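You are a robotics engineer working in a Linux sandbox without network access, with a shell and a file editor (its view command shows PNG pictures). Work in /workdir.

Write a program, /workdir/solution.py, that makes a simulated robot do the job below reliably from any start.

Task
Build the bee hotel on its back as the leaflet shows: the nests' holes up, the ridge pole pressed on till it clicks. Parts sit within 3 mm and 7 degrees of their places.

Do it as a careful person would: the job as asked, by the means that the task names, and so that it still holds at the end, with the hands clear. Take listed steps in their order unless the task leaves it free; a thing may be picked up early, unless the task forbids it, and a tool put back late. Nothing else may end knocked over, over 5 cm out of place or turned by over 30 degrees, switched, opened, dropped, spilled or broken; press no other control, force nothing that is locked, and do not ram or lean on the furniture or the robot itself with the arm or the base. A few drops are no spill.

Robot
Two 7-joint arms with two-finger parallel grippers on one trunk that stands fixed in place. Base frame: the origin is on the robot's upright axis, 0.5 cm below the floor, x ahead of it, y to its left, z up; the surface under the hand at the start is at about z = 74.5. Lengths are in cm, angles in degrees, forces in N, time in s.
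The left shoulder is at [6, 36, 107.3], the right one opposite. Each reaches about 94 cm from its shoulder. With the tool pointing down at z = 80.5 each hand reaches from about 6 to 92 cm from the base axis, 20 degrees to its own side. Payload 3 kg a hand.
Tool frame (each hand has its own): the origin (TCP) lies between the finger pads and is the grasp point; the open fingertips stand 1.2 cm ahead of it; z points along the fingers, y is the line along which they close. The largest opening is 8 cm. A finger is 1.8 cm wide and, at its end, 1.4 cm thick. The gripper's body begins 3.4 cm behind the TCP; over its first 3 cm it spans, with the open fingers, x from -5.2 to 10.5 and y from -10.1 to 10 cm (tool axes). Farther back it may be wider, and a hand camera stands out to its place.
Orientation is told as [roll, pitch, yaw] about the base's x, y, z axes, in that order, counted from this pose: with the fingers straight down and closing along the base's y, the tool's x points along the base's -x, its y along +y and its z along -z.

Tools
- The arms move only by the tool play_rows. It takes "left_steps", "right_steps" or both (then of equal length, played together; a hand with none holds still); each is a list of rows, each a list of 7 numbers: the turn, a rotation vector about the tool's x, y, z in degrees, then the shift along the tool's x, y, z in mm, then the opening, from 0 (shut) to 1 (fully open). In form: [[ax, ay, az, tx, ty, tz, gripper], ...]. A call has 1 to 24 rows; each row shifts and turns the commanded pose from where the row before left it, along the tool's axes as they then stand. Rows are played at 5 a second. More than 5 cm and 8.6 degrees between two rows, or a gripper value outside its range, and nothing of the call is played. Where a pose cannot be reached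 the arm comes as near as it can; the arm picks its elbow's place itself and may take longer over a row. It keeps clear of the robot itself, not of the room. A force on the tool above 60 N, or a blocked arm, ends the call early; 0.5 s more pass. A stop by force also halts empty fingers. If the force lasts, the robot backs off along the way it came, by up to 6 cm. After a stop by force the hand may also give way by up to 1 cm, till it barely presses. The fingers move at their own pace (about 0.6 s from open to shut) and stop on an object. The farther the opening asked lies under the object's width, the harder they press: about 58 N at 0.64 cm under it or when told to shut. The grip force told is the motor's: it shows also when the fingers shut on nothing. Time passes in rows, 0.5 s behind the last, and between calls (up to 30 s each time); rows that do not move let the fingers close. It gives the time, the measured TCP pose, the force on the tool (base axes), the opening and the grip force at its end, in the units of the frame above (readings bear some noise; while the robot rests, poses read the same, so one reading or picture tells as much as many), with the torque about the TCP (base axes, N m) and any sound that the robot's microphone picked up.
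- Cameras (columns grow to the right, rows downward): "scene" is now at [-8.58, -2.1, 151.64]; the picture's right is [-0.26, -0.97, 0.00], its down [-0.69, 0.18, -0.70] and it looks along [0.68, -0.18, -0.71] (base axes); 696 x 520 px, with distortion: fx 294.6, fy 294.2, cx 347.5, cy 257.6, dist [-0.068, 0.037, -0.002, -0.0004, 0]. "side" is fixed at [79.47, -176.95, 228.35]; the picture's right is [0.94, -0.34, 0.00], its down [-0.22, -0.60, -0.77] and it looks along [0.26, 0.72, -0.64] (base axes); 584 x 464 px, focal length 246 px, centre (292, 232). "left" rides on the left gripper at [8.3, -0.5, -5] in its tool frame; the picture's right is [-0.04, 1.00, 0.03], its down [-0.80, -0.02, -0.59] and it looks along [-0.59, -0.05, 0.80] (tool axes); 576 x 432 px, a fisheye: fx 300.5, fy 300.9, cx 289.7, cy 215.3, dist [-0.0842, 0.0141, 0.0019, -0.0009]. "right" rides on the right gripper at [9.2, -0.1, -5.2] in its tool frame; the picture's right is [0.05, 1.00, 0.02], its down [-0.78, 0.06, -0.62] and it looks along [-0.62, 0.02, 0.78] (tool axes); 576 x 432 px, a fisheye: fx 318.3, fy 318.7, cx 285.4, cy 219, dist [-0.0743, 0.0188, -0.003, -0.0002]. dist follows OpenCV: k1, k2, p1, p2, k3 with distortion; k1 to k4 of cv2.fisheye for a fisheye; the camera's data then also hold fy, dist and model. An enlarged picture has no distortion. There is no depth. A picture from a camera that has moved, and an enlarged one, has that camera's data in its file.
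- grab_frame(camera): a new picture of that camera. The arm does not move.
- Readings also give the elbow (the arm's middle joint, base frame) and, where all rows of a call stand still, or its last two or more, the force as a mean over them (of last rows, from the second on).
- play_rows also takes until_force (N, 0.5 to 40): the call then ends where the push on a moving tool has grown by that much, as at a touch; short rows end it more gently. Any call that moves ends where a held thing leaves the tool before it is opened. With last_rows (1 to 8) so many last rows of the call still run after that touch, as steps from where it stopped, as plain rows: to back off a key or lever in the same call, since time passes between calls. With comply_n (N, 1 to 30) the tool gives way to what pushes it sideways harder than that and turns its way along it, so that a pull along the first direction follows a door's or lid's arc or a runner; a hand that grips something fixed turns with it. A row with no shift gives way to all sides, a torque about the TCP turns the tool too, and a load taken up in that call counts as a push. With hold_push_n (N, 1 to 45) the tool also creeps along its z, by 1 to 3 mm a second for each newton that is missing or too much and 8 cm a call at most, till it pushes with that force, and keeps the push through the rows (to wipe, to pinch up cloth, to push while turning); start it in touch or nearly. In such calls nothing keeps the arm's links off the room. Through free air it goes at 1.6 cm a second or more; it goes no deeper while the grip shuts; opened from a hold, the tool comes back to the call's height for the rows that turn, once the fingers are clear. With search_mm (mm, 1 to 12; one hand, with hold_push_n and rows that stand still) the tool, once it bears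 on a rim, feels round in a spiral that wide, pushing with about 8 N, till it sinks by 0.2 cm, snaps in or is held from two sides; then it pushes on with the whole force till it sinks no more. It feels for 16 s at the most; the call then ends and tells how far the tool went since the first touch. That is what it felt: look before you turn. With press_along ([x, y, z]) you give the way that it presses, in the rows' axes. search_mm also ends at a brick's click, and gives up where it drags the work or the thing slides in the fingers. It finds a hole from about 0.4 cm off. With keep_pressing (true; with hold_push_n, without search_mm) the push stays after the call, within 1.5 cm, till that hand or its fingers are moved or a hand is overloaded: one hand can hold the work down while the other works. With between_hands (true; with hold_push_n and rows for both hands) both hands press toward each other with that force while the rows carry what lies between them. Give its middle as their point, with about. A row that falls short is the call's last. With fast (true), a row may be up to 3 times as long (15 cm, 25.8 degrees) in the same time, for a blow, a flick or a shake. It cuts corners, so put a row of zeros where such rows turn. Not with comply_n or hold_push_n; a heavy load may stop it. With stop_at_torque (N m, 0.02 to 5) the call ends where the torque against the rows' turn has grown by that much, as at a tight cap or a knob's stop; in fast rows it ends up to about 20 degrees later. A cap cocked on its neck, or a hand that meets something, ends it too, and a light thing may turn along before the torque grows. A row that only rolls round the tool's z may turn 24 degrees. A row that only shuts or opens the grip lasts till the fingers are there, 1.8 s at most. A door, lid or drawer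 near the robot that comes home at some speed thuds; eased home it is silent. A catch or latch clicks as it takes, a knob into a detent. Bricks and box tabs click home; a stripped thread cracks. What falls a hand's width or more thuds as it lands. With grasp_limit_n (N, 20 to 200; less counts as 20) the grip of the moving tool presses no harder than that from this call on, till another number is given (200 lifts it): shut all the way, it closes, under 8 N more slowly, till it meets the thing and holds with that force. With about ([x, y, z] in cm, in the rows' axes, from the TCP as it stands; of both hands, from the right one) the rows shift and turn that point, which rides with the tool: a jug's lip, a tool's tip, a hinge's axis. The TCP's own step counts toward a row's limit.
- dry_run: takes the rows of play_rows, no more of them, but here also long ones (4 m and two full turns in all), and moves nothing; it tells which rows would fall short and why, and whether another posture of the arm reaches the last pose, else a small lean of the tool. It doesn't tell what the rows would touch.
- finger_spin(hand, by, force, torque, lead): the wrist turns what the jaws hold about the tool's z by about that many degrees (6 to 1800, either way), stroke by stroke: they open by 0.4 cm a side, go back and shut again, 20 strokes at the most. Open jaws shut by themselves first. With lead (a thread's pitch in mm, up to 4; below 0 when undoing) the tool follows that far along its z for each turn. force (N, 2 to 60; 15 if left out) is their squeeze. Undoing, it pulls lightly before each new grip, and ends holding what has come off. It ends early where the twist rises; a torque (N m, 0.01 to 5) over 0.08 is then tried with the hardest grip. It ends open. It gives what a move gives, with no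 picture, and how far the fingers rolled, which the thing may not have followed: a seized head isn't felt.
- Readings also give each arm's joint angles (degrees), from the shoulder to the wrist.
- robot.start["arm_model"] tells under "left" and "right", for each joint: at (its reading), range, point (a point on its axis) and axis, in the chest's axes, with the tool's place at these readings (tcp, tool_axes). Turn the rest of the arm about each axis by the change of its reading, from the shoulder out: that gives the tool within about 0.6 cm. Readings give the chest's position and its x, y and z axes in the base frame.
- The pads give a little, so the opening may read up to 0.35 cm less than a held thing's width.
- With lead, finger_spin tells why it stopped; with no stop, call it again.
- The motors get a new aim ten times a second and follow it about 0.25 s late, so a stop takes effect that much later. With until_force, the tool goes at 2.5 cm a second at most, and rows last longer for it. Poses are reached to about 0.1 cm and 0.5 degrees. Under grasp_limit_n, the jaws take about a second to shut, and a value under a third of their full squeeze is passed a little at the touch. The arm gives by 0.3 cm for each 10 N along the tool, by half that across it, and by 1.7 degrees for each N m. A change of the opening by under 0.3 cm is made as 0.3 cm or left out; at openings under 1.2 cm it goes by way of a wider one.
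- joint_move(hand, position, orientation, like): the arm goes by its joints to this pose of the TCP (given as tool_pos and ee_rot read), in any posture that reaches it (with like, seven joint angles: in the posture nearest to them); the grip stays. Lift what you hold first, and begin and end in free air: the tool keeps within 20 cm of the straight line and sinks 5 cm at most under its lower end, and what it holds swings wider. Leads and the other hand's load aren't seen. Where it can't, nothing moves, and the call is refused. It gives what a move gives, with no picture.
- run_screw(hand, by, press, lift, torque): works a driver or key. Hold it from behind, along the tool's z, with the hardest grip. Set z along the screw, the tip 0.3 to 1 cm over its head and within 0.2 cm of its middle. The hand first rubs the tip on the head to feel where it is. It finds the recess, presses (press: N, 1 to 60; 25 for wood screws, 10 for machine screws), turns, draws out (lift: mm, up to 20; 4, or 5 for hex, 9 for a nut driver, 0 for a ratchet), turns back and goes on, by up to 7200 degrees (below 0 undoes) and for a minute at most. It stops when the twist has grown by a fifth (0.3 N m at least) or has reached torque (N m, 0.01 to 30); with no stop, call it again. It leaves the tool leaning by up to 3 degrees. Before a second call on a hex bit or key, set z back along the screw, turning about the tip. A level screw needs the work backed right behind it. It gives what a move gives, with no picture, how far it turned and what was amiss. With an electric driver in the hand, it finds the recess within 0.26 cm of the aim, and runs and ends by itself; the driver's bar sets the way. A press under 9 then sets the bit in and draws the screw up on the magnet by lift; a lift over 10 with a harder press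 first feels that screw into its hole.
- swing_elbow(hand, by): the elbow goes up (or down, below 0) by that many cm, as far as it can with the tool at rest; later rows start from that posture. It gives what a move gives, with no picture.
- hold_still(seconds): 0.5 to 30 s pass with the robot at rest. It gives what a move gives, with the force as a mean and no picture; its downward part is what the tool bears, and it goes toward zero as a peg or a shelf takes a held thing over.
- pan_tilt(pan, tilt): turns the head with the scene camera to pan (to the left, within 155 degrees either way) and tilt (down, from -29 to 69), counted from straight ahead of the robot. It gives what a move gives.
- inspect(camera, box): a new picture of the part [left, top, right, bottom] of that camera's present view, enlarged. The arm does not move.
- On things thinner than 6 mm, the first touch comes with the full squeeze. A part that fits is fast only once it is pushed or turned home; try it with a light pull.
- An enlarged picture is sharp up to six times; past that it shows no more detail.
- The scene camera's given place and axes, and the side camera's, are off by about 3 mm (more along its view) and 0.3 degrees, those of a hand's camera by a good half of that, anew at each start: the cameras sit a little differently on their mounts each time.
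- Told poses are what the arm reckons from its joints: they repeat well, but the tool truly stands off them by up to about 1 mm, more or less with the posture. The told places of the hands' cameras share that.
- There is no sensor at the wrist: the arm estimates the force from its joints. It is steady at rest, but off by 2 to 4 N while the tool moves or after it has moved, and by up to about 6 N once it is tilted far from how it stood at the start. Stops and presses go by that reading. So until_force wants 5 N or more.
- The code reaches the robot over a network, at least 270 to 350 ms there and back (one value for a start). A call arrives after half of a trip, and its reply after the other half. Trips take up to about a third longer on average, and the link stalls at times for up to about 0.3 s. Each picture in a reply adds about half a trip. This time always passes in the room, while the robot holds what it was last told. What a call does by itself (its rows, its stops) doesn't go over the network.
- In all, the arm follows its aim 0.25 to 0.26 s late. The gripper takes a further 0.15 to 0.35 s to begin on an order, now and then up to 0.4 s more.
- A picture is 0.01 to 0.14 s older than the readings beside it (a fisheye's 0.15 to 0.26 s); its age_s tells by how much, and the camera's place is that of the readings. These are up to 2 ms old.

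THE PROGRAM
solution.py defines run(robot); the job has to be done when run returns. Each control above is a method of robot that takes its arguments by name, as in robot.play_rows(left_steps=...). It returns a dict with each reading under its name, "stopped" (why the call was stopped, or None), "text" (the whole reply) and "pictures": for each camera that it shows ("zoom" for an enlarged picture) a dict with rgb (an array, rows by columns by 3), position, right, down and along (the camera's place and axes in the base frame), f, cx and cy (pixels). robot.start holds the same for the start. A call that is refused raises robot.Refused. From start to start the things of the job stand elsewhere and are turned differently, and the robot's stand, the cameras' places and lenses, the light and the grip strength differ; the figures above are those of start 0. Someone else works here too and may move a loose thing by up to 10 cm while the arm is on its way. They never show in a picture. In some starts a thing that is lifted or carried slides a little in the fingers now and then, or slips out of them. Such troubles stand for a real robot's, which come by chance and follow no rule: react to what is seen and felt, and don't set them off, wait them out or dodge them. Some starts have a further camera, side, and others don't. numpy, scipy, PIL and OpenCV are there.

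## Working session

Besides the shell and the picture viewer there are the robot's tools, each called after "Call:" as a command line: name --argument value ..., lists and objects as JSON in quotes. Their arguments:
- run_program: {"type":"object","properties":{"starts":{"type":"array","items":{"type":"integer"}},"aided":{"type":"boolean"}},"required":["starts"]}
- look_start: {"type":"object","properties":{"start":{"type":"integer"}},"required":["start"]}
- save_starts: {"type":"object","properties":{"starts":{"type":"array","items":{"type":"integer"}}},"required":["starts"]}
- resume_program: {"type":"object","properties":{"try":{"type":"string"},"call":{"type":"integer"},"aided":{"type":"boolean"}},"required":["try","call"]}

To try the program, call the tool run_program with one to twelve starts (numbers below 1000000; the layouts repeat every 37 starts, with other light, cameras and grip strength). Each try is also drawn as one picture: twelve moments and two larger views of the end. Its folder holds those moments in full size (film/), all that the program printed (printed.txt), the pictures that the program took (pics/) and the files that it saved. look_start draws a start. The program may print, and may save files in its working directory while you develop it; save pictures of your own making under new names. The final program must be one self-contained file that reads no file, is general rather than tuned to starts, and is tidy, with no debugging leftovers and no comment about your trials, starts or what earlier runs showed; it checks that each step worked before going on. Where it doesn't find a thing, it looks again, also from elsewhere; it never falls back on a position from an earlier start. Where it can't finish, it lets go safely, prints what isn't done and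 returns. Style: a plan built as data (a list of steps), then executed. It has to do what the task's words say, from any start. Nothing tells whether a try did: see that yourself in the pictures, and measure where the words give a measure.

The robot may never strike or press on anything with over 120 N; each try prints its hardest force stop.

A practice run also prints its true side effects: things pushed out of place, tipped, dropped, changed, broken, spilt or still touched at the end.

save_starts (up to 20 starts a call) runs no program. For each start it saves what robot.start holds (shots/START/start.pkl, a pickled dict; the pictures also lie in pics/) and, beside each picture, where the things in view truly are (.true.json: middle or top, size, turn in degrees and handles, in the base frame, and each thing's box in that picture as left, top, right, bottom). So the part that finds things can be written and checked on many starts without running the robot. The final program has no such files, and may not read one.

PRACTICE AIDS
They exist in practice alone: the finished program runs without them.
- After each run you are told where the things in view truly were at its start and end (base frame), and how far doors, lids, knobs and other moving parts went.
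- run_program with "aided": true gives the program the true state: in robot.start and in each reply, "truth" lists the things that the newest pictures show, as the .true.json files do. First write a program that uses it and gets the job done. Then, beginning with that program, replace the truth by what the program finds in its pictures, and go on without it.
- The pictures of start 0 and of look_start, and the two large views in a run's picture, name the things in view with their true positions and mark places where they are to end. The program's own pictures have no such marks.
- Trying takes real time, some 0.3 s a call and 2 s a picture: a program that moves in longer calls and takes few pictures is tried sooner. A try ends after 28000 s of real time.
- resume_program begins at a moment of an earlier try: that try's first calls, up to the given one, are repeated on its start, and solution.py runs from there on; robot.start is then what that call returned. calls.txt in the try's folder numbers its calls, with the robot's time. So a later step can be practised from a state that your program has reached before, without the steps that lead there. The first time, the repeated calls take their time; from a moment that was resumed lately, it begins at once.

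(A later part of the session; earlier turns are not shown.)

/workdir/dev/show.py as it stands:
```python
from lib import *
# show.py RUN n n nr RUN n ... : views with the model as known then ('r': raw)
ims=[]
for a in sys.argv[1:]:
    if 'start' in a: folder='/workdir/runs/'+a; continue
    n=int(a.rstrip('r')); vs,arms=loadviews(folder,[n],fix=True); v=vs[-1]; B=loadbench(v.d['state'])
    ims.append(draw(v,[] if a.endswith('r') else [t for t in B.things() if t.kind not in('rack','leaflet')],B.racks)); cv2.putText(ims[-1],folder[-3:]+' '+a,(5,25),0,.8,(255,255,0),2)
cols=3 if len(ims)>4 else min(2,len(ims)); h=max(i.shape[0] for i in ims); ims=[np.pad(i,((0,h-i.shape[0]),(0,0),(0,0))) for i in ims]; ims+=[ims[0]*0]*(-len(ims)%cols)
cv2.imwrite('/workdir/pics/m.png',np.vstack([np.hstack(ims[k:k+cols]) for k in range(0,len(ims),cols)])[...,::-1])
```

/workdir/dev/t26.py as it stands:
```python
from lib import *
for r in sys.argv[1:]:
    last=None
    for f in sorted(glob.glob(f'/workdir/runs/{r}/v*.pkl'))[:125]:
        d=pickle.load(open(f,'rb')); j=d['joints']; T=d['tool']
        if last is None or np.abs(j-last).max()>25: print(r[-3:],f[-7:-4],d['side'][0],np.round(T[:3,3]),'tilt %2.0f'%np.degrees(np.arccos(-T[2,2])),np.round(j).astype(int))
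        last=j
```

View /workdir/pics/m.png

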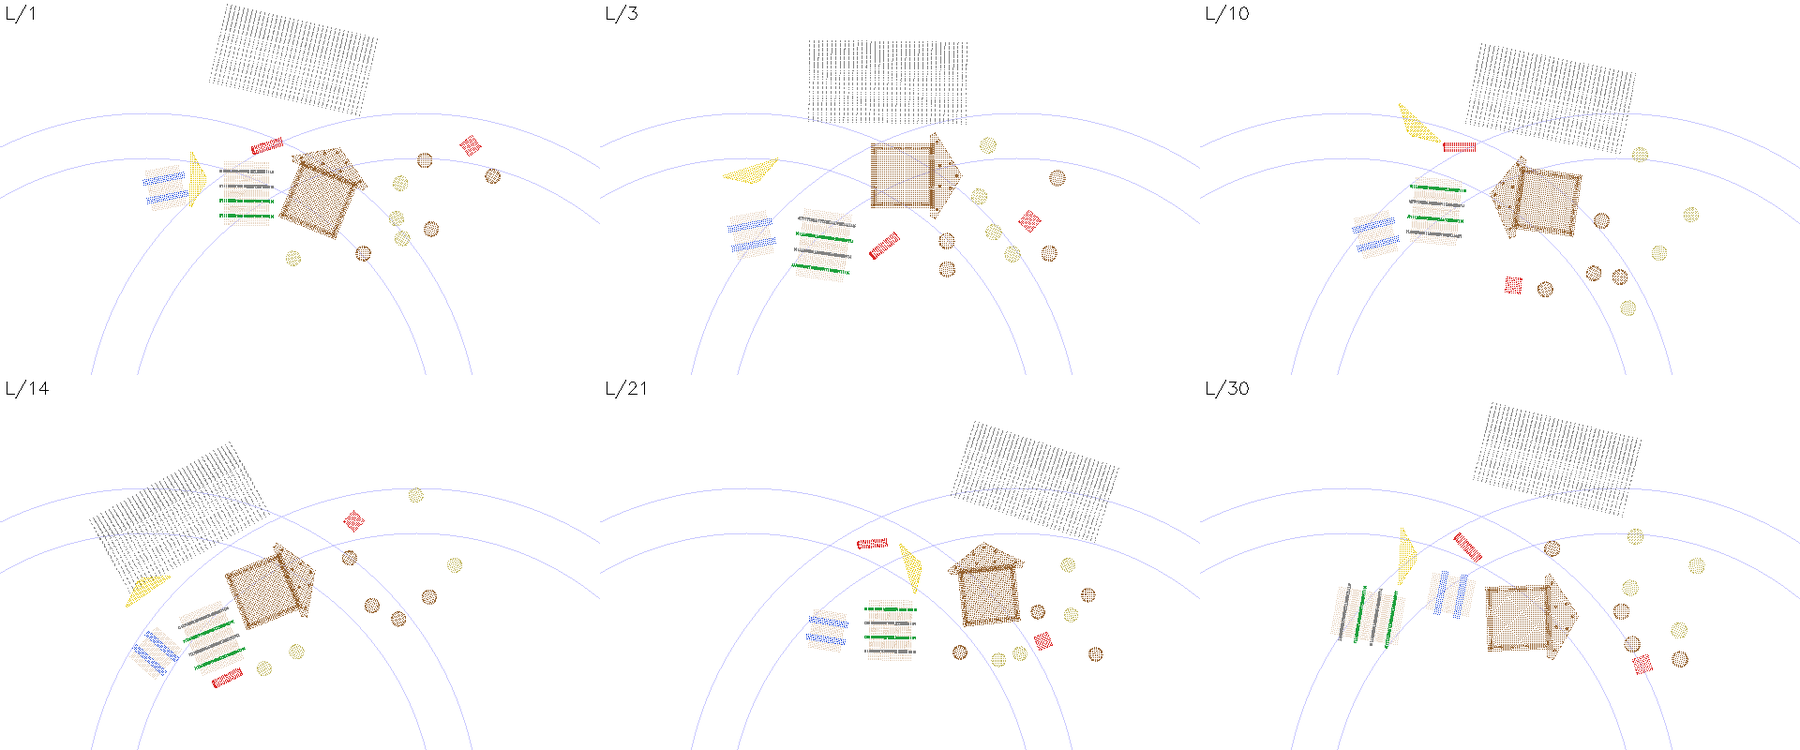

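Call:
run_program --starts '[148,153,191]'

```text
start 148: the program ran to its end; ended at 972 s after 443 calls; force stops 0; side effects: bh ridge is still touched; picture: runs/019_start148/film.png
truly, at the start (base frame, cm): bee hotel shell middle [64.6, -27.9, 77.4], turned 100.0 degrees; slotted divider middle [50.2, 2.4, 77.5], turned 69.0 degrees; slotted divider middle [54.0, 1.0, 77.5], turned 69.0 degrees; slotted divider middle [57.8, -0.5, 77.5], turned 69.0 degrees; slotted divider middle [61.5, -1.9, 77.5], turned 69.0 degrees; drilled log middle [44.5, -64.5, 77.7], turned -57.0 degrees; cane bundle middle [48.8, -13.3, 77.7], turned -7.0 degrees; drilled log middle [44.6, -28.7, 77.7], turned -12.0 degrees; cane bundle middle [73.8, -49.2, 77.7], turned -16.0 degrees; slotted nest block middle [46.7, -46.2, 77.7], turned -14.0 degrees; cane bundle middle [51.3, -36.5, 77.7], turned -16.0 degrees; drilled log middle [58.3, -43.3, 77.7], turned -16.0 degrees; cane bundle middle [55.5, -56.2, 77.7], turned 17.0 degrees; drilled log middle [64.0, -54.0, 77.7], turned -37.0 degrees; gable block middle [80.1, 11.7, 76.7], turned 29.0 degrees; roof board middle [60.9, 16.7, 79.1], turned -119.0 degrees
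truly, at the end (base frame, cm): bee hotel shell middle [64.9, -27.9, 77.4], turned 100.0 degrees; slotted divider middle [66.0, -27.7, 78.1], turned 100.0 degrees; slotted divider middle [68.8, -29.7, 78.1], turned 10.0 degrees; slotted divider middle [68.0, -24.9, 78.1], turned 10.0 degrees; drilled log middle [64.5, -33.0, 79.1], turned 39.0 degrees; cane bundle middle [69.1, -31.9, 79.1], turned 41.0 degrees; drilled log middle [72.2, -21.7, 79.1], turned 36.0 degrees; cane bundle middle [63.8, -28.2, 79.1], turned 44.0 degrees; slotted nest block middle [68.3, -27.4, 79.1], turned -81.0 degrees; cane bundle middle [67.5, -22.6, 79.1], turned 40.0 degrees; drilled log middle [73.8, -31.1, 79.1], turned -168.0 degrees; cane bundle middle [73.2, -26.5, 79.1], turned 102.0 degrees; drilled log middle [62.7, -23.5, 79.1], turned 39.0 degrees; gable block middle [58.2, -29.1, 78.1], turned 100.0 degrees; roof board middle [59.1, -34.9, 79.7], turned -50.0 degrees; roof board middle [57.1, -23.3, 79.7], turned 70.0 degrees
Stopped, as the left arm fell short. Not built in: ridge pole.
The hands may not be clear: the left arm fell short.

start 153: the program ran to its end; ended at 1368 s after 619 calls; force stops 0; side effects: none; picture: runs/019_start153/film.png
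truly, at the start (base frame, cm): bee hotel shell middle [67.9, 3.4, 76.9], turned -101.0 degrees; slotted divider middle [67.4, 22.7, 77.0], turned 93.0 degrees; slotted divider middle [59.6, 22.2, 77.0], turned 93.0 degrees; slotted divider middle [63.5, 22.5, 77.0], turned 93.0 degrees; slotted divider middle [55.6, 22.0, 77.0], turned 93.0 degrees; drilled log middle [60.8, -14.7, 77.2], turned 93.0 degrees; cane bundle middle [75.7, -13.3, 77.2], turned 9.0 degrees; drilled log middle [48.3, -16.6, 77.2], turned -70.0 degrees; cane bundle middle [85.7, -27.4, 77.2], turned 95.0 degrees; slotted nest block middle [59.0, -23.0, 77.2], turned 64.0 degrees; cane bundle middle [59.9, -39.8, 77.2], turned -70.0 degrees; drilled log middle [55.7, -33.0, 77.2], turned 94.0 degrees; cane bundle middle [58.4, -47.6, 77.2], turned -95.0 degrees; drilled log middle [88.5, -37.9, 77.2], turned 45.0 degrees; gable block middle [76.1, 40.2, 76.2], turned -8.0 degrees; roof board middle [52.7, 37.7, 78.5], turned 88.0 degrees
truly, at the end (base frame, cm): bee hotel shell middle [61.9, 3.2, 76.9], turned -101.0 degrees; slotted divider middle [56.2, 4.4, 77.5], turned 79.0 degrees; slotted divider middle [60.8, 3.5, 77.5], turned 79.0 degrees; slotted divider middle [59.0, 6.2, 77.5], turned 169.0 degrees; slotted divider middle [58.0, 1.6, 77.5], turned 169.0 degrees; drilled log middle [54.9, 9.4, 78.5], turned 50.0 degrees; cane bundle middle [57.6, -0.6, 78.5], turned -92.0 degrees; drilled log middle [53.1, 0.2, 78.5], turned 173.0 degrees; cane bundle middle [63.0, 3.1, 78.5], turned -135.0 degrees; slotted nest block middle [58.5, 3.8, 78.5], turned -101.0 degrees; cane bundle middle [59.4, 8.6, 78.5], turned -146.0 degrees; drilled log middle [62.2, -1.6, 78.5], turned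 106.0 degrees; cane bundle middle [54.0, 4.9, 78.5], turned 169.0 degrees; drilled log middle [64.1, 7.5, 78.5], turned 83.0 degrees; gable block middle [68.4, 2.0, 77.5], turned -101.0 degrees; roof board middle [69.6, 7.5, 79.1], turned 109.0 degrees
Stopped, as no ridge pole is to be had. Not built in: ridge pole.

start 191: the program ran to its end; ended at 443 s after 200 calls; force stops 0; side effects: none; picture: runs/019_start191/film.png
truly, at the start (base frame, cm): bee hotel shell middle [76.2, 7.3, 77.4], turned -98.0 degrees; slotted divider middle [69.7, 29.9, 77.5], turned -68.0 degrees; slotted divider middle [66.0, 28.4, 77.5], turned 112.0 degrees; slotted divider middle [62.2, 26.8, 77.5], turned 112.0 degrees; slotted divider middle [58.5, 25.3, 77.5], turned -68.0 degrees; drilled log middle [60.0, 1.3, 77.7], turned -69.0 degrees; cane bundle middle [80.7, -12.4, 77.7], turned 149.0 degrees; drilled log middle [65.6, -21.3, 77.7], turned -63.0 degrees; cane bundle middle [80.8, -21.9, 77.7], turned -96.0 degrees; slotted nest block middle [73.5, -30.6, 77.7], turned -107.0 degrees; cane bundle middle [70.4, -12.5, 77.7], turned 107.0 degrees; drilled log middle [90.2, -10.0, 77.7], turned -115.0 degrees; cane bundle middle [72.9, -39.3, 77.7], turned 41.0 degrees; drilled log middle [64.0, -8.8, 77.7], turned 68.0 degrees; gable block middle [81.4, 49.6, 76.7], turned 64.0 degrees; roof board middle [52.0, 47.8, 79.1], turned 94.0 degrees
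truly, at the end (base frame, cm): bee hotel shell middle [68.1, 11.0, 77.4], turned -68.0 degrees; slotted divider middle [69.3, 30.3, 77.5], turned -67.0 degrees; slotted divider middle [65.8, 7.4, 78.1], turned 22.0 degrees; slotted divider middle [61.9, 27.2, 77.5], turned 113.0 degrees; slotted divider middle [58.2, 25.6, 77.5], turned -67.0 degrees; drilled log middle [74.0, -20.3, 77.7], turned -79.0 degrees; cane bundle middle [80.7, -12.4, 77.7], turned 149.0 degrees; drilled log middle [65.6, -21.3, 77.7], turned -63.0 degrees; cane bundle middle [80.8, -21.9, 77.7], turned -96.0 degrees; slotted nest block middle [73.5, -30.6, 77.7], turned -107.0 degrees; cane bundle middle [70.4, -12.5, 77.7], turned 107.0 degrees; drilled log middle [90.2, -10.0, 77.7], turned -115.0 degrees; cane bundle middle [72.9, -39.3, 77.7], turned 41.0 degrees; drilled log middle [64.0, -8.8, 77.7], turned 68.0 degrees; gable block middle [81.4, 49.6, 76.7], turned 64.0 degrees; roof board middle [52.0, 47.8, 79.1], turned 94.0 degrees
Stopped, as the white divider does not go home. Not built in: white divider, white divider, green divider, green divider, nest block, cane bundle, cane bundle, cane bundle, cane bundle, drilled log, drilled log, drilled log, drilled log, gable block, roof board, roof board, ridge pole.
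```

```bash
cd /workdir; for r in 019_start148 019_start153 019_start191; do echo == $r; grep -c '!!! RECOVER' runs/$r/log.txt; grep '\] !! ' runs/$r/log.txt | cut -c1-130 | head -12; done; grep -h -A1 "unwind\|witness" runs/019_start148/log.txt | cut -c1-170 | head -30
```

```text
== 019_start148
7
[1037| 934] !! build v108 Setback the left arm fell short
[1040| 937] !! build v108 Setback the left arm fell short
[1044| 941] !! build v108 Setback the left arm fell short
[1047| 945] !! build v108 Setback the left arm fell short
[1051| 948] !! build v108 Setback the left arm fell short
[1055| 952] !! build v108 Setback the left arm fell short
[1058| 956] !! build v108 Setback the left arm fell short
[1062| 960] !! build v108 Setback the left arm fell short
[1063| 961] !! give_up v108 Setback the left arm fell short
== 019_start153
8
[ 900| 780] !! refit v94 Lost the gable block is not where it should be
[1133|1004] !! build v123 Lost the ridge pole slipped out of the fingers
[1193|1070] !! build v135 Lost no ridge pole is to be had
[1231|1112] !! build v145 Lost no ridge pole is to be had
[1271|1156] !! build v155 Lost no ridge pole is to be had
[1312|1200] !! build v165 Lost no ridge pole is to be had
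[1352|1248] !! build v175 Lost no ridge pole is to be had
[1394|1298] !! build v185 Lost no ridge pole is to be had
[1449|1362] !! build v195 Lost no ridge pole is to be had
== 019_start191
7
[ 391| 298] !! build v44 Setback the white divider does not go home
[ 409| 322] !! build v46 Setback the white divider does not go home
[ 423| 340] !! build v48 Setback the white divider does not go home
[ 437| 359] !! build v50 Setback the white divider does not go home
[ 451| 377] !! build v52 Setback the white divider does not go home
[ 465| 395] !! build v54 Setback the white divider does not go home
[ 480| 416] !! build v56 Setback the white divider does not go home
[ 494| 435] !! build v58 Setback the white divider does not go home
[ 209| 173]   witness ('(38.54 -12.42 104.79|yaw -30.0 tilt 39.8)', array([-29.7, -34.3,  90.5, 136.1,  44.6,  13.4,   0.3]))
[ 210| 173]   refit hotel v28 [0.03 0.03 0.06] [-0.  -0.  -0.2] [0.75 0.97 0.94] 430
--
[ 270| 225]   witness ('(54.76 -8.85 101.12|yaw -49.9 tilt 39.8)', array([ 20.5,  15. ,  23.3, 126.7,   8.2,   0.2, -17.1]))
[ 272| 225]   refit hotel v34 [0.02 0.02 0.07] [-0.  -0.   0.2] [0.76 0.99 0.93] 531
--
[ 333| 279]   witness ('(63.12 -1.56 101.49|yaw -79.9 tilt 40.3)', array([  3.7,  20.2,  28.3, 111.3,  43.5,  31.4, -85.4]))
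[ 335| 279]   refit hotel v40 [ 0.05 -0.02  0.11] [-0.   0.  -0.1] [0.72 0.98 0.87] 626
--
[ 392| 334]   witness ('(64.14 -6.25 101.18|yaw -80.0 tilt 39.8)', array([  7.5,  26. ,  28.8, 104.7,  35.9,  29.3, -77.3]))
[ 394| 334]   refit hotel v46 [0.02 0.   0.09] [-0.   0.   0.1] [0.74 0.95 0.83] 668
--
[ 427| 364]   unwind right [-100.4  -58.3   45.5  141.8   37.6   87.6  -74.2]
[ 430| 368]     play r 0  (33.98 -58.02 112.99|yaw -0.1 tilt 0.1) F [-0.8  0.4 -1.5] open 5.48  
--
[ 873| 785]   witness ('(32.37 -10.17 102.62|yaw -30.1 tilt 40.0)', array([-15.4, -37. ,  85.2, 145.5,  45.5,  10.9,   5.7]))
[ 875| 785]   refit hotel v94 [ 0.08 -0.09  0.05] [-0.   0.  -0.2] [0.72 0.96 1.  ] 601
--
[ 937| 840]   witness ('(63.69 -14.98 102.96|yaw -109.6 tilt 40.0)', array([ 17.7,  40.5,  23.3,  75.7,  28. ,  58.3, -88.5]))
[ 938| 840]   refit hotel v100 [-0.01  0.07  0.06] [-0.   0.   0.3] [0.78 0.96 0.94] 481
--
[1069| 968]   unwind left [ 76.3 -67.7 -69.9 126.5 -60.3  91.9  27.3]
[1073| 972]     play l 0  (51.95 50.00 106.45|yaw -0.2 tilt 0.1) F [ 0.1 -0.6 -0.6] open 2.22  
```

```bash
cd /workdir; grep -v settled runs/019_start191/log.txt | grep -A42 "STEP \[0\]" | head -48 | cut -c1-180
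```

```text
[ 282| 209] STEP [0] white divider
[ 282| 209]   hop [65.83 28.44 77.57] ('seat', 'left', 'cost 0.0 short 0.00', 'pitch 0', '(0.00 2.40 1.40|yaw 180.0 tilt 0.0)')
[ 294| 224]   refit white divider v36 [-0.16  0.    0.17] [-2.3  1.  -1.2] [0.73 0.93 0.87] 86
[ 296| 228]     play l 11 {'until_force': 8.0} (65.69 28.54 79.62|yaw -68.3 tilt 2.5) F [-0.1  0.5 -0.2] open 2.06  
[ 298| 230]     play l 0  (65.71 28.56 79.64|yaw -68.2 tilt 2.9) F [0.6 0.6 0.3] open 0.54  
[ 301| 231]   hop [65.65 28.43 80.2 ] ('seat', 'left', 'cost 0.0 short 0.00', 'pitch -2', '(0.00 2.40 1.40|yaw 180.0 tilt 0.0)')
[ 314| 242]   witness ('(73.87 -15.78 100.98|yaw 109.5 tilt 40.1)', array([  13.3,   38.4,   -9.4,   75.3,   44.8,   82.3, -116.8]))
[ 319| 242]   refit hotel v37 [-0.1  -0.01 -0.02] [ 0.  -0.  -0.4] [0.55 0.9  0.92] 425
[ 323| 242]   refit hotel v38 [ 0.08  0.04 -0.03] [-0.  -0.   0.4] [0.55 0.99 0.94] 480
[ 323| 242]   refit white divider v37 [0.86 0.02 0.21] [-0.8  2.3  0.9] [0.59 0.88 0.88] 95 [0.95 0.93 0.95] 127
[ 323| 242]   hop [66.69  7.63 86.37] ('seat', 'left', 'cost 0.0 short 0.00', 'pitch 0', '(0.00 2.40 1.40|yaw 180.0 tilt 0.0)')
[ 339| 260]   witness ('(73.72 -15.81 100.99|yaw 109.2 tilt 40.0)', array([  13.3,   38.1,   -9.2,   75.7,   44.6,   82.3, -116.7]))
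[ 341| 260]   refit hotel v39 [ 0.03  0.02 -0.02] [ 0.  -0.   0.1] [0.63 0.94 0.92] 493
[ 346| 260]   refit hotel v40 [ 0.04  0.02 -0.01] [-0.  -0.   0.3] [0.55 1.   0.94] 484
[ 347| 260]   refit white divider v39 [ 0.04 -0.   -0.06] [-0.1 -0.  -0.9] [0.56 0.87 0.89] 95 [0.95 0.95 0.94] 127
[ 354| 269]     play l 8 {'until_force': 8.0} (64.87 7.05 85.20|yaw -158.4 tilt 2.4) F [-0.5  2.8  0.1] open 0.54  
[ 355| 269]   refit hotel v41 [-0.02 -0.02 -0.01] [ 0. -0. -0.] [0.7  0.89 0.88] 450
[ 360| 269]   refit hotel v42 [ 0.06  0.04 -0.01] [-0.  -0.   0.3] [0.48 0.96 0.71] 394
[ 360| 269]   refit white divider v41 [-0.01 -0.    0.02] [-0.6  0.3  0.8] [0.57 0.91 0.78] 98 [0.97 0.98 0.8 ] 106
[ 372| 280]     play l 7 {'until_force': 6} (64.91 7.07 83.98|yaw -158.0 tilt 3.0) F [-1.1 -0.4  0.3] open 0.54  
[ 378| 284]     play l 13 {'until_force': 12} (64.88 7.00 80.21|yaw -158.0 tilt 2.9) F [-2.4  2.2  3.5] open 0.54  
[ 378| 284]   let go at (-0.01 2.48 1.39|yaw 179.9 tilt 0.4) F [-2.4  2.2  3.5]
[ 380| 286]     play l 0  (64.86 7.09 80.05|yaw -158.0 tilt 3.4) F [-0.5  0.7  0. ] open 1.24  
[ 382| 288]   refit hotel v43 [-0.02  0.02  0.01] [ 0.  -0.   0.1] [0.66 0.9  0.96] 574
[ 383| 288]   refit white divider v43 [-0.04  0.15  0.12] [ 2.2  0.7 -0. ] [0.84 1.   0.95] 113
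[ 383| 288]   proud 0.22
[ 388| 296]     play l 14 {'until_force': 8.0} (65.68 7.30 81.56|yaw -158.0 tilt 0.2) F [-3.8  1.8  3.6] open 0.0  
[ 391| 298]   refit hotel v44 [ 0.    0.01 -0.02] [ 0.  -0.  -0.1] [0.61 0.93 0.95] 520
[ 391| 298]   refit white divider v44 [0.08 0.11 1.23] [0.6 0.9 0.1] [0.95 1.   0.66] 82
[ 391| 298]   proud 1.35
[ 391| 298] !! build v44 Setback the white divider does not go home
[ 391| 298] !!! RECOVER Setback the white divider does not go home
[ 392| 301]     play l 0  (65.65 7.35 84.78|yaw -158.0 tilt 0.2) F [-1.8  1.8 -0.7] open 0.0  
[ 395| 304]     play r 0  (73.72 -15.82 101.00|yaw 109.2 tilt 39.9) F [ 0.   0.2 -1.1] open 8.01  
[ 395| 304] STEP [0] white divider
[ 401| 312]   refit hotel v45 [ 0.03 -0.01 -0.02] [ 0.  -0.   0.1] [0.67 0.94 0.94] 548
[ 401| 312]   refit white divider v45 [-0.03  0.06  1.57] [-0.2  0.7  0. ] [0.88 1.   0.7 ] 75
[ 401| 312]   proud 1.67
[ 406| 320]     play l 14 {'until_force': 8.0} (65.54 7.18 81.56|yaw -158.4 tilt 3.0) F [-2.1  1.5  5.7] open 0.0  
[ 409| 322]   refit hotel v46 [-0.05  0.04 -0.02] [ 0.  -0.  -0.1] [0.63 0.93 0.95] 508
[ 409| 322]   refit white divider v46 [0.02 0.09 1.49] [0.3 0.9 0.1] [0.91 1.   0.6 ] 67
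[ 409| 322]   proud 1.61
[ 409| 322] !! build v46 Setback the white divider does not go home
[ 409| 322] !!! RECOVER Setback the white divider does not go home
[ 410| 324]     play l 0  (65.47 7.33 84.74|yaw -158.4 tilt 3.2) F [-1.  -0.3 -2.8] open 0.0  
[ 413| 328]     play r 0  (34.05 -58.11 112.68|yaw 0.1 tilt 0.2) F [ 0.3 -0.2 -0.4] open 8.01  
[ 413| 328] STEP [0] white divider
[ 416| 330]   refit hotel v47 [ 0.04 -0.   -0.02] [ 0.  -0.   0.1] [0.68 0.94 0.94] 550
```

```bash
cd /workdir; grep -v settled runs/019_start148/log.txt | grep -A22 "STEP \[16\]" | head -26 | cut -c1-180; grep -n "fell\|short" runs/019_start148/calls.txt | head -3 | cut -c1-400; echo; grep -v settled runs/019_start153/log.txt | grep -A26 "STEP \[16\]" | head -30 | cut -c1-180
```

```text
[ 977| 865] STEP [16] ridge pole
[ 985| 878]   refit ridge pole v105 [ 0.05  0.18 -0.05] [-0.   0.   0.4] [0.99 1.   1.  ] 78
[ 985| 878]   bore True (67.66 -6.96 75.61|yaw -123.5 tilt 90.0)
[ 986| 878]   hop [71.84 -6.8  75.61] ('hand', 'right', 'cost 2.8 short 0.00', 'pitch 0', '(54.00 0.00 97.46|yaw 90.0 tilt 0.0)')
[ 994| 890]   refit ridge pole v106 [-0.06 -0.11  0.08] [-0.   0.  -0.3] [0.93 1.   1.  ] 78
[ 996| 894]     play r 11 {'until_force': 8.0} (69.70 -6.97 75.91|yaw 1.9 tilt 0.2) F [-0.9  0.6  0.7] open 3.63  
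[ 997| 896]     play r 0  (69.70 -6.97 75.92|yaw 1.9 tilt 0.2) F [-1.   0.5  0.8] open 2.07  
[ 999| 898]   hop [71.81 -6.9  78.18] ('hand', 'right', 'cost 2.6 short 0.00', 'pitch 0', '(54.00 0.00 97.46|yaw 90.0 tilt 0.0)')
[1010| 907]   refit ridge pole v107 [0.   0.04 0.03] [-0. -0. -0.] [0.81 0.98 0.98] 63
[1017| 913]   refit ridge pole v108 [-0.07  0.04 -0.05] [ 0.  -0.3 -0. ] [0.76 1.   0.95] 63
[1021| 917]     play l 11 {'until_force': 8.0} (53.95 0.07 105.22|yaw -90.3 tilt 12.1) F [ 0.  -0.6  0.2] open 3.63  
[1023| 918]     play l 0  (53.97 0.07 105.23|yaw -90.3 tilt 12.1) F [ 1.9 -0.8 -0.3] open 2.22  
[1023| 918]   let go at (29.44 9.45 23.01|yaw -10.3 tilt 0.2) F [ 0.2  4.6 -0.9]
[1024| 920]     play r 0  (54.04 -0.23 99.64|yaw -45.0 tilt 90.0) F [ 0.   3.8 -0.4] open 3.59  
[1026| 923]   hop [ 53.97   0.07 101.68] ('seat', 'left', 'cost 1.6 short 0.00', 'pitch -12', '(0.00 13.74 1.40|yaw 0.0 tilt 0.0)')
[1037| 934]     play l 14  (52.59 -13.05 99.59|yaw -85.6 tilt 12.1) F [0.5 0.  0.3] open 2.22  {'left hand out of reach, approached as far as the arm can': 'row 7 (row 7: joint 1 a
[1037| 934] !! build v108 Setback the left arm fell short
[1037| 934] !!! RECOVER Setback the left arm fell short
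[1038| 935]     play l 0  (52.59 -13.06 99.58|yaw -85.7 tilt 12.1) F [0.5 0.1 0.5] open 2.22  
[1039| 936]     play r 0  (33.95 -57.98 112.97|yaw -0.0 tilt 0.1) F [-0.3  0.9 -0.2] open 3.59  
[1039| 936] STEP [16] ridge pole
[1039| 936]   hop [ 52.58 -13.07  96.06] ('seat', 'left', 'cost 1.6 short 0.00', 'pitch -12', '(0.00 13.74 1.40|yaw 0.0 tilt 0.0)')
[1040| 937]     play l 9  (52.59 -13.06 99.58|yaw -85.7 tilt 12.1) F [ 0.4 -0.1  0.5] open 2.22  {'left hand out of reach, approached as far as the arm can': 'row 2 (row 2: joint 1
[1040| 937] !! build v108 Setback the left arm fell short
[1040| 937] !!! RECOVER Setback the left arm fell short
[1041| 938]     play l 0  (52.59 -13.06 99.58|yaw -85.7 tilt 12.1) F [0.5 0.  0.4] open 2.22  

[1102| 970] STEP [16] ridge pole
[1111| 981]   refit ridge pole v121 [0.04 0.11 0.15] [-0.  -0.  -0.2] [0.78 1.   1.  ] 78
[1119| 992]   refit ridge pole v122 [-0.14  0.09 -0.07] [0. 0. 0.] [0.91 0.9  1.  ] 70
[1119| 992]   bore True (44.33 39.11 75.10|yaw 62.9 tilt 90.0)
[1119| 992]   hop [46.03 35.4  75.1 ] ('hand', 'left', 'cost 0.6 short 0.00', 'pitch 0', '(54.00 0.00 97.09|yaw -90.0 tilt 0.0)')
[1123| 996]   refit ridge pole v123 [ 0.06 -0.05  0.11] [-0. -0. -0.] [0.92 1.   1.  ] 77
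[1126|1001]     play l 11 {'until_force': 8.0} (45.22 37.15 75.41|yaw -65.6 tilt 0.1) F [-0.9  1.9  0.5] open 3.63  
[1128|1002]     play l 0  (45.23 37.15 75.43|yaw -65.6 tilt 0.3) F [-1.2  2.   1.3] open 2.04  
[1130|1004]   hop [46.07 35.31 77.65] ('hand', 'left', 'cost 0.6 short 0.00', 'pitch 0', '(54.00 0.00 97.09|yaw -90.0 tilt 0.0)')
[1133|1004] !! build v123 Lost the ridge pole slipped out of the fingers
[1133|1004] !!! RECOVER Lost the ridge pole slipped out of the fingers
[1134|1008]     play l 0  (50.63 31.59 92.21|yaw -80.5 tilt 0.3) F [ 0.5  0.2 -0.4] open 1.44  
[1134|1009]     play r 0  (33.89 -57.93 113.14|yaw -0.1 tilt 0.2) F [0.5 0.4 1.9] open 7.99  
[1174|1046] survey done; missing {}
[1174|1046] STEP [16] ridge pole
[1185|1060]   refit ridge pole v134 [ 0.06 -0.03 -0.01] [-0.   0.  -0.1] [0.7  0.97 0.79] 56
[1192|1070]   refit ridge pole v135 [-0.01  0.21 -0.08] [-0.   0.   0.1] [0.86 0.76 0.77] 46
[1192|1070]   bore True (49.13 41.06 75.08|yaw -38.9 tilt 90.0)
[1193|1070]   hop [49.23 36.98 75.08] None
[1193|1070] !! build v135 Lost no ridge pole is to be had
[1193|1070] !!! RECOVER Lost no ridge pole is to be had
[1194|1073]     play l 0  (48.81 47.34 90.55|yaw -88.5 tilt 21.9) F [ 0.  -1.8  2. ] open 7.99  
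[1195|1074]     play r 0  (34.10 -58.02 112.72|yaw 0.1 tilt 0.3) F [ 0.1 -1.3  2. ] open 7.99  
[1230|1112] survey done; missing {}
[1230|1112] STEP [16] ridge pole
[1231|1112]   hop [49.23 36.98 75.08] None
[1231|1112] !! build v145 Lost no ridge pole is to be had
[1231|1112] !!! RECOVER Lost no ridge pole is to be had
[1233|1115]     play l 0  (33.74 57.94 112.90|yaw 0.2 tilt 0.0) F [-0.5 -0.2  3.7] open 7.99  
[1233|1117]     play r 0  (48.97 -12.00 117.02|yaw -0.1 tilt 0.1) F [ 1.1 -0.2  1.1] open 7.99  
```

View /workdir/runs/019_start153/film.png

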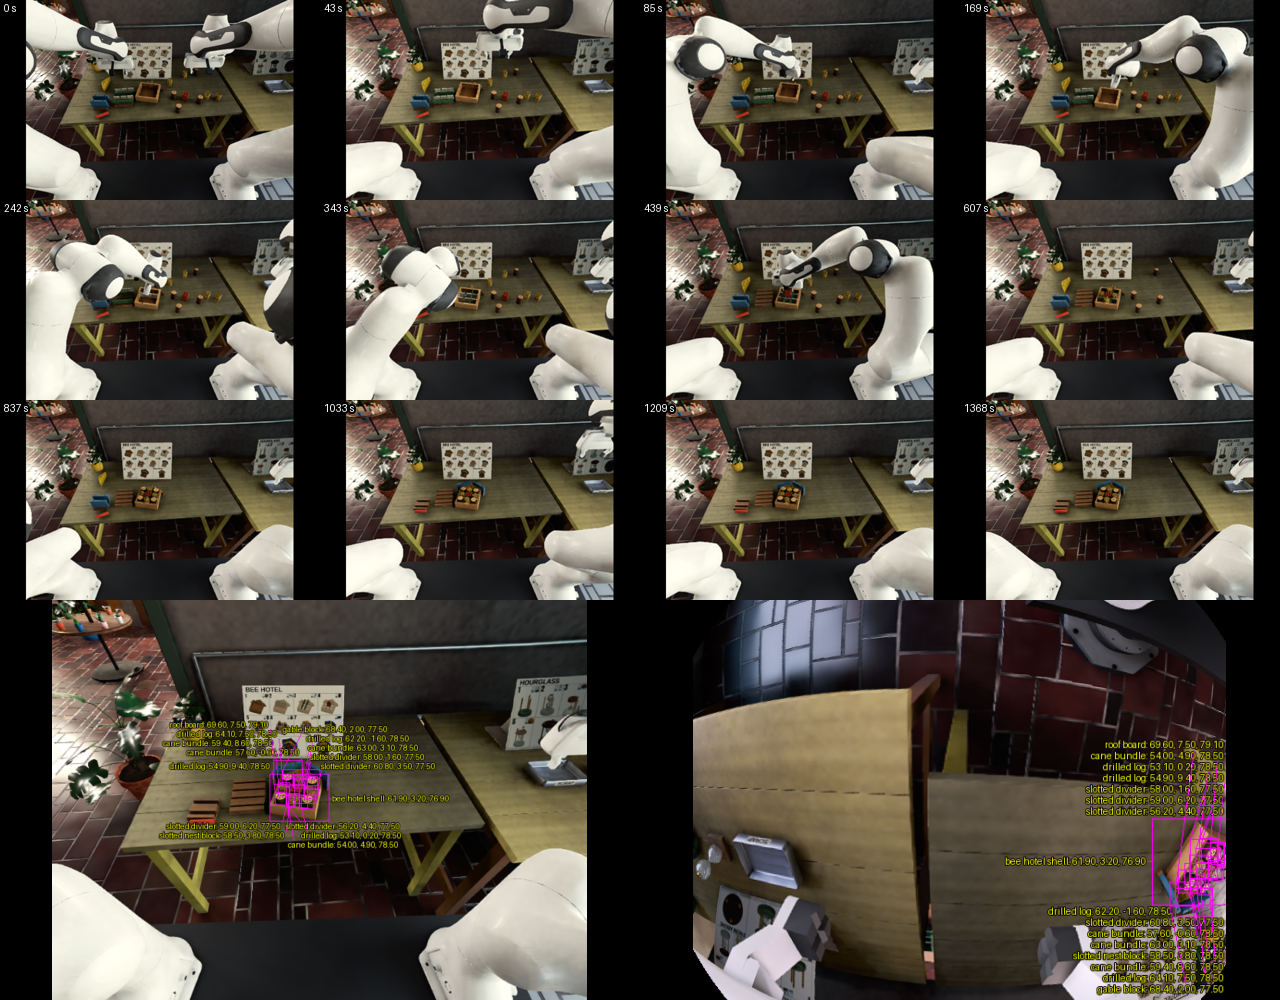

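```bash
cd /workdir; grep -m1 "out of reach" runs/019_start148/log.txt | cut -c90-700; cd dev; python3 t26.py 019_start148 | grep " l " | tail -12; grep -B8 -A12 "!! refit v94" ../runs/019_start153/log.txt | grep -v settled | cut -c1-170; python3 show.py 019_start153 93 94 94r 95
```

```text
2.22  {'left hand out of reach, approached as far as the arm can': 'row 7 (row 7: joint 1 at its end (1 is at the shoulder); short by 2.3 cm and 1.0 degrees)'}
148 041 l [ 63.  -2. 101.] tilt 40 [  4  20  28 111  44  31 -85]
148 043 l [ 63.  -2. 101.] tilt 40 [  4  20  28 111  44  31 -85]
148 047 l [ 64.  -6. 101.] tilt 40 [  8  26  29 105  36  29 -77]
148 049 l [ 64.  -6. 101.] tilt 40 [  8  26  29 105  36  29 -77]
148 087 l [80. 11. 84.] tilt 12 [   6   57   21   71  -34   50 -114]
148 088 l [ 50. -14.  81.] tilt 12 [ 29  44  24 100 -42  42 -81]
148 095 l [ 32. -10. 103.] tilt 40 [-15 -37  85 146  46  11   6]
148 097 l [ 32. -10. 103.] tilt 40 [-15 -37  85 146  46  11   6]
148 101 l [ 64. -15. 103.] tilt 40 [ 18  40  23  76  28  58 -88]
148 103 l [ 64. -15. 103.] tilt 40 [ 18  40  23  76  28  58 -88]
148 105 l [61. -8. 91.] tilt 22 [ 65  34 -27 106  -3  27  48]
148 108 l [ 54.   0. 110.] tilt 12 [ 142  -17 -102  110   -8   59  -48]
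[ 882| 762]     play r 10 {'until_force': 12} (64.39 7.49 81.70|yaw 33.3 tilt 11.8) F [2.5 0.6 2.1] open 3.85  
[ 882| 762]   let go at (-4.66 4.71 2.02|yaw -179.9 tilt 0.2) F [2.5 0.6 2.1]
[ 883| 763]     play r 0  (64.39 7.50 81.71|yaw 33.3 tilt 11.8) F [2.4 0.4 2.3] open 4.51  
[ 889| 766]   refit hotel v93 [ 0.02 -0.04 -0.02] [0.  0.  0.1] [0.53 0.93 0.67] 338
[ 889| 766]   refit drilled log v93 [-0.11 -0.04 -0.03] [ 0.1 -0.2 -0.1] [0.6  0.98 0.62] 119
[ 889| 766]   proud -0.02
[ 889| 766] STEP [13] gable block
[ 890| 766]   hop [76.02 40.25 76.11] ('seat', 'left', 'cost 4.6 short 1.75', 'pitch 0', '(0.00 10.23 1.40|yaw 0.0 tilt 0.0)')
[ 900| 780] !! refit v94 Lost the gable block is not where it should be
[ 900| 780] !!! RECOVER Lost the gable block is not where it should be
[ 901| 783]     play l 0  (76.05 40.24 83.14|yaw -8.2 tilt 0.1) F [ 0.2 -0.7  2. ] open 5.4  
[ 904| 787]     play r 0  (33.93 -57.94 113.02|yaw -0.1 tilt 0.2) F [-1.3 -0.2  1.5] open 4.51  
[ 941| 825] survey done; missing {}
[ 941| 825] STEP [13] gable block
[ 941| 825]   hop [82.92 44.69 76.27] ('seat', 'left', 'cost 5.2 short 1.75', 'pitch 0', '(0.00 10.23 1.40|yaw 0.0 tilt 0.0)')
[ 951| 842]   refit gable block v105 [-0.03  0.07 -0.06] [ 0.   0.  -0.5] [0.91 0.99 1.  ] 197
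[ 953| 846]     play l 11 {'until_force': 8.0} (82.92 44.72 78.22|yaw -5.6 tilt 0.4) F [ 1.  -1.8 -0.2] open 5.4  
[ 955| 848]     play l 0  (82.92 44.71 78.22|yaw -5.6 tilt 0.4) F [ 1.1 -2.   0.1] open 3.96  
[ 957| 850]   hop [82.93 44.68 78.72] ('seat', 'left', 'cost 4.6 short 1.75', 'pitch -0', '(0.00 10.23 1.40|yaw 0.0 tilt 0.0)')
[ 964| 855]   refit hotel v106 [ 0.11  0.04 -0.07] [ 0.  0. -0.] [0.58 0.98 0.57] 281
```

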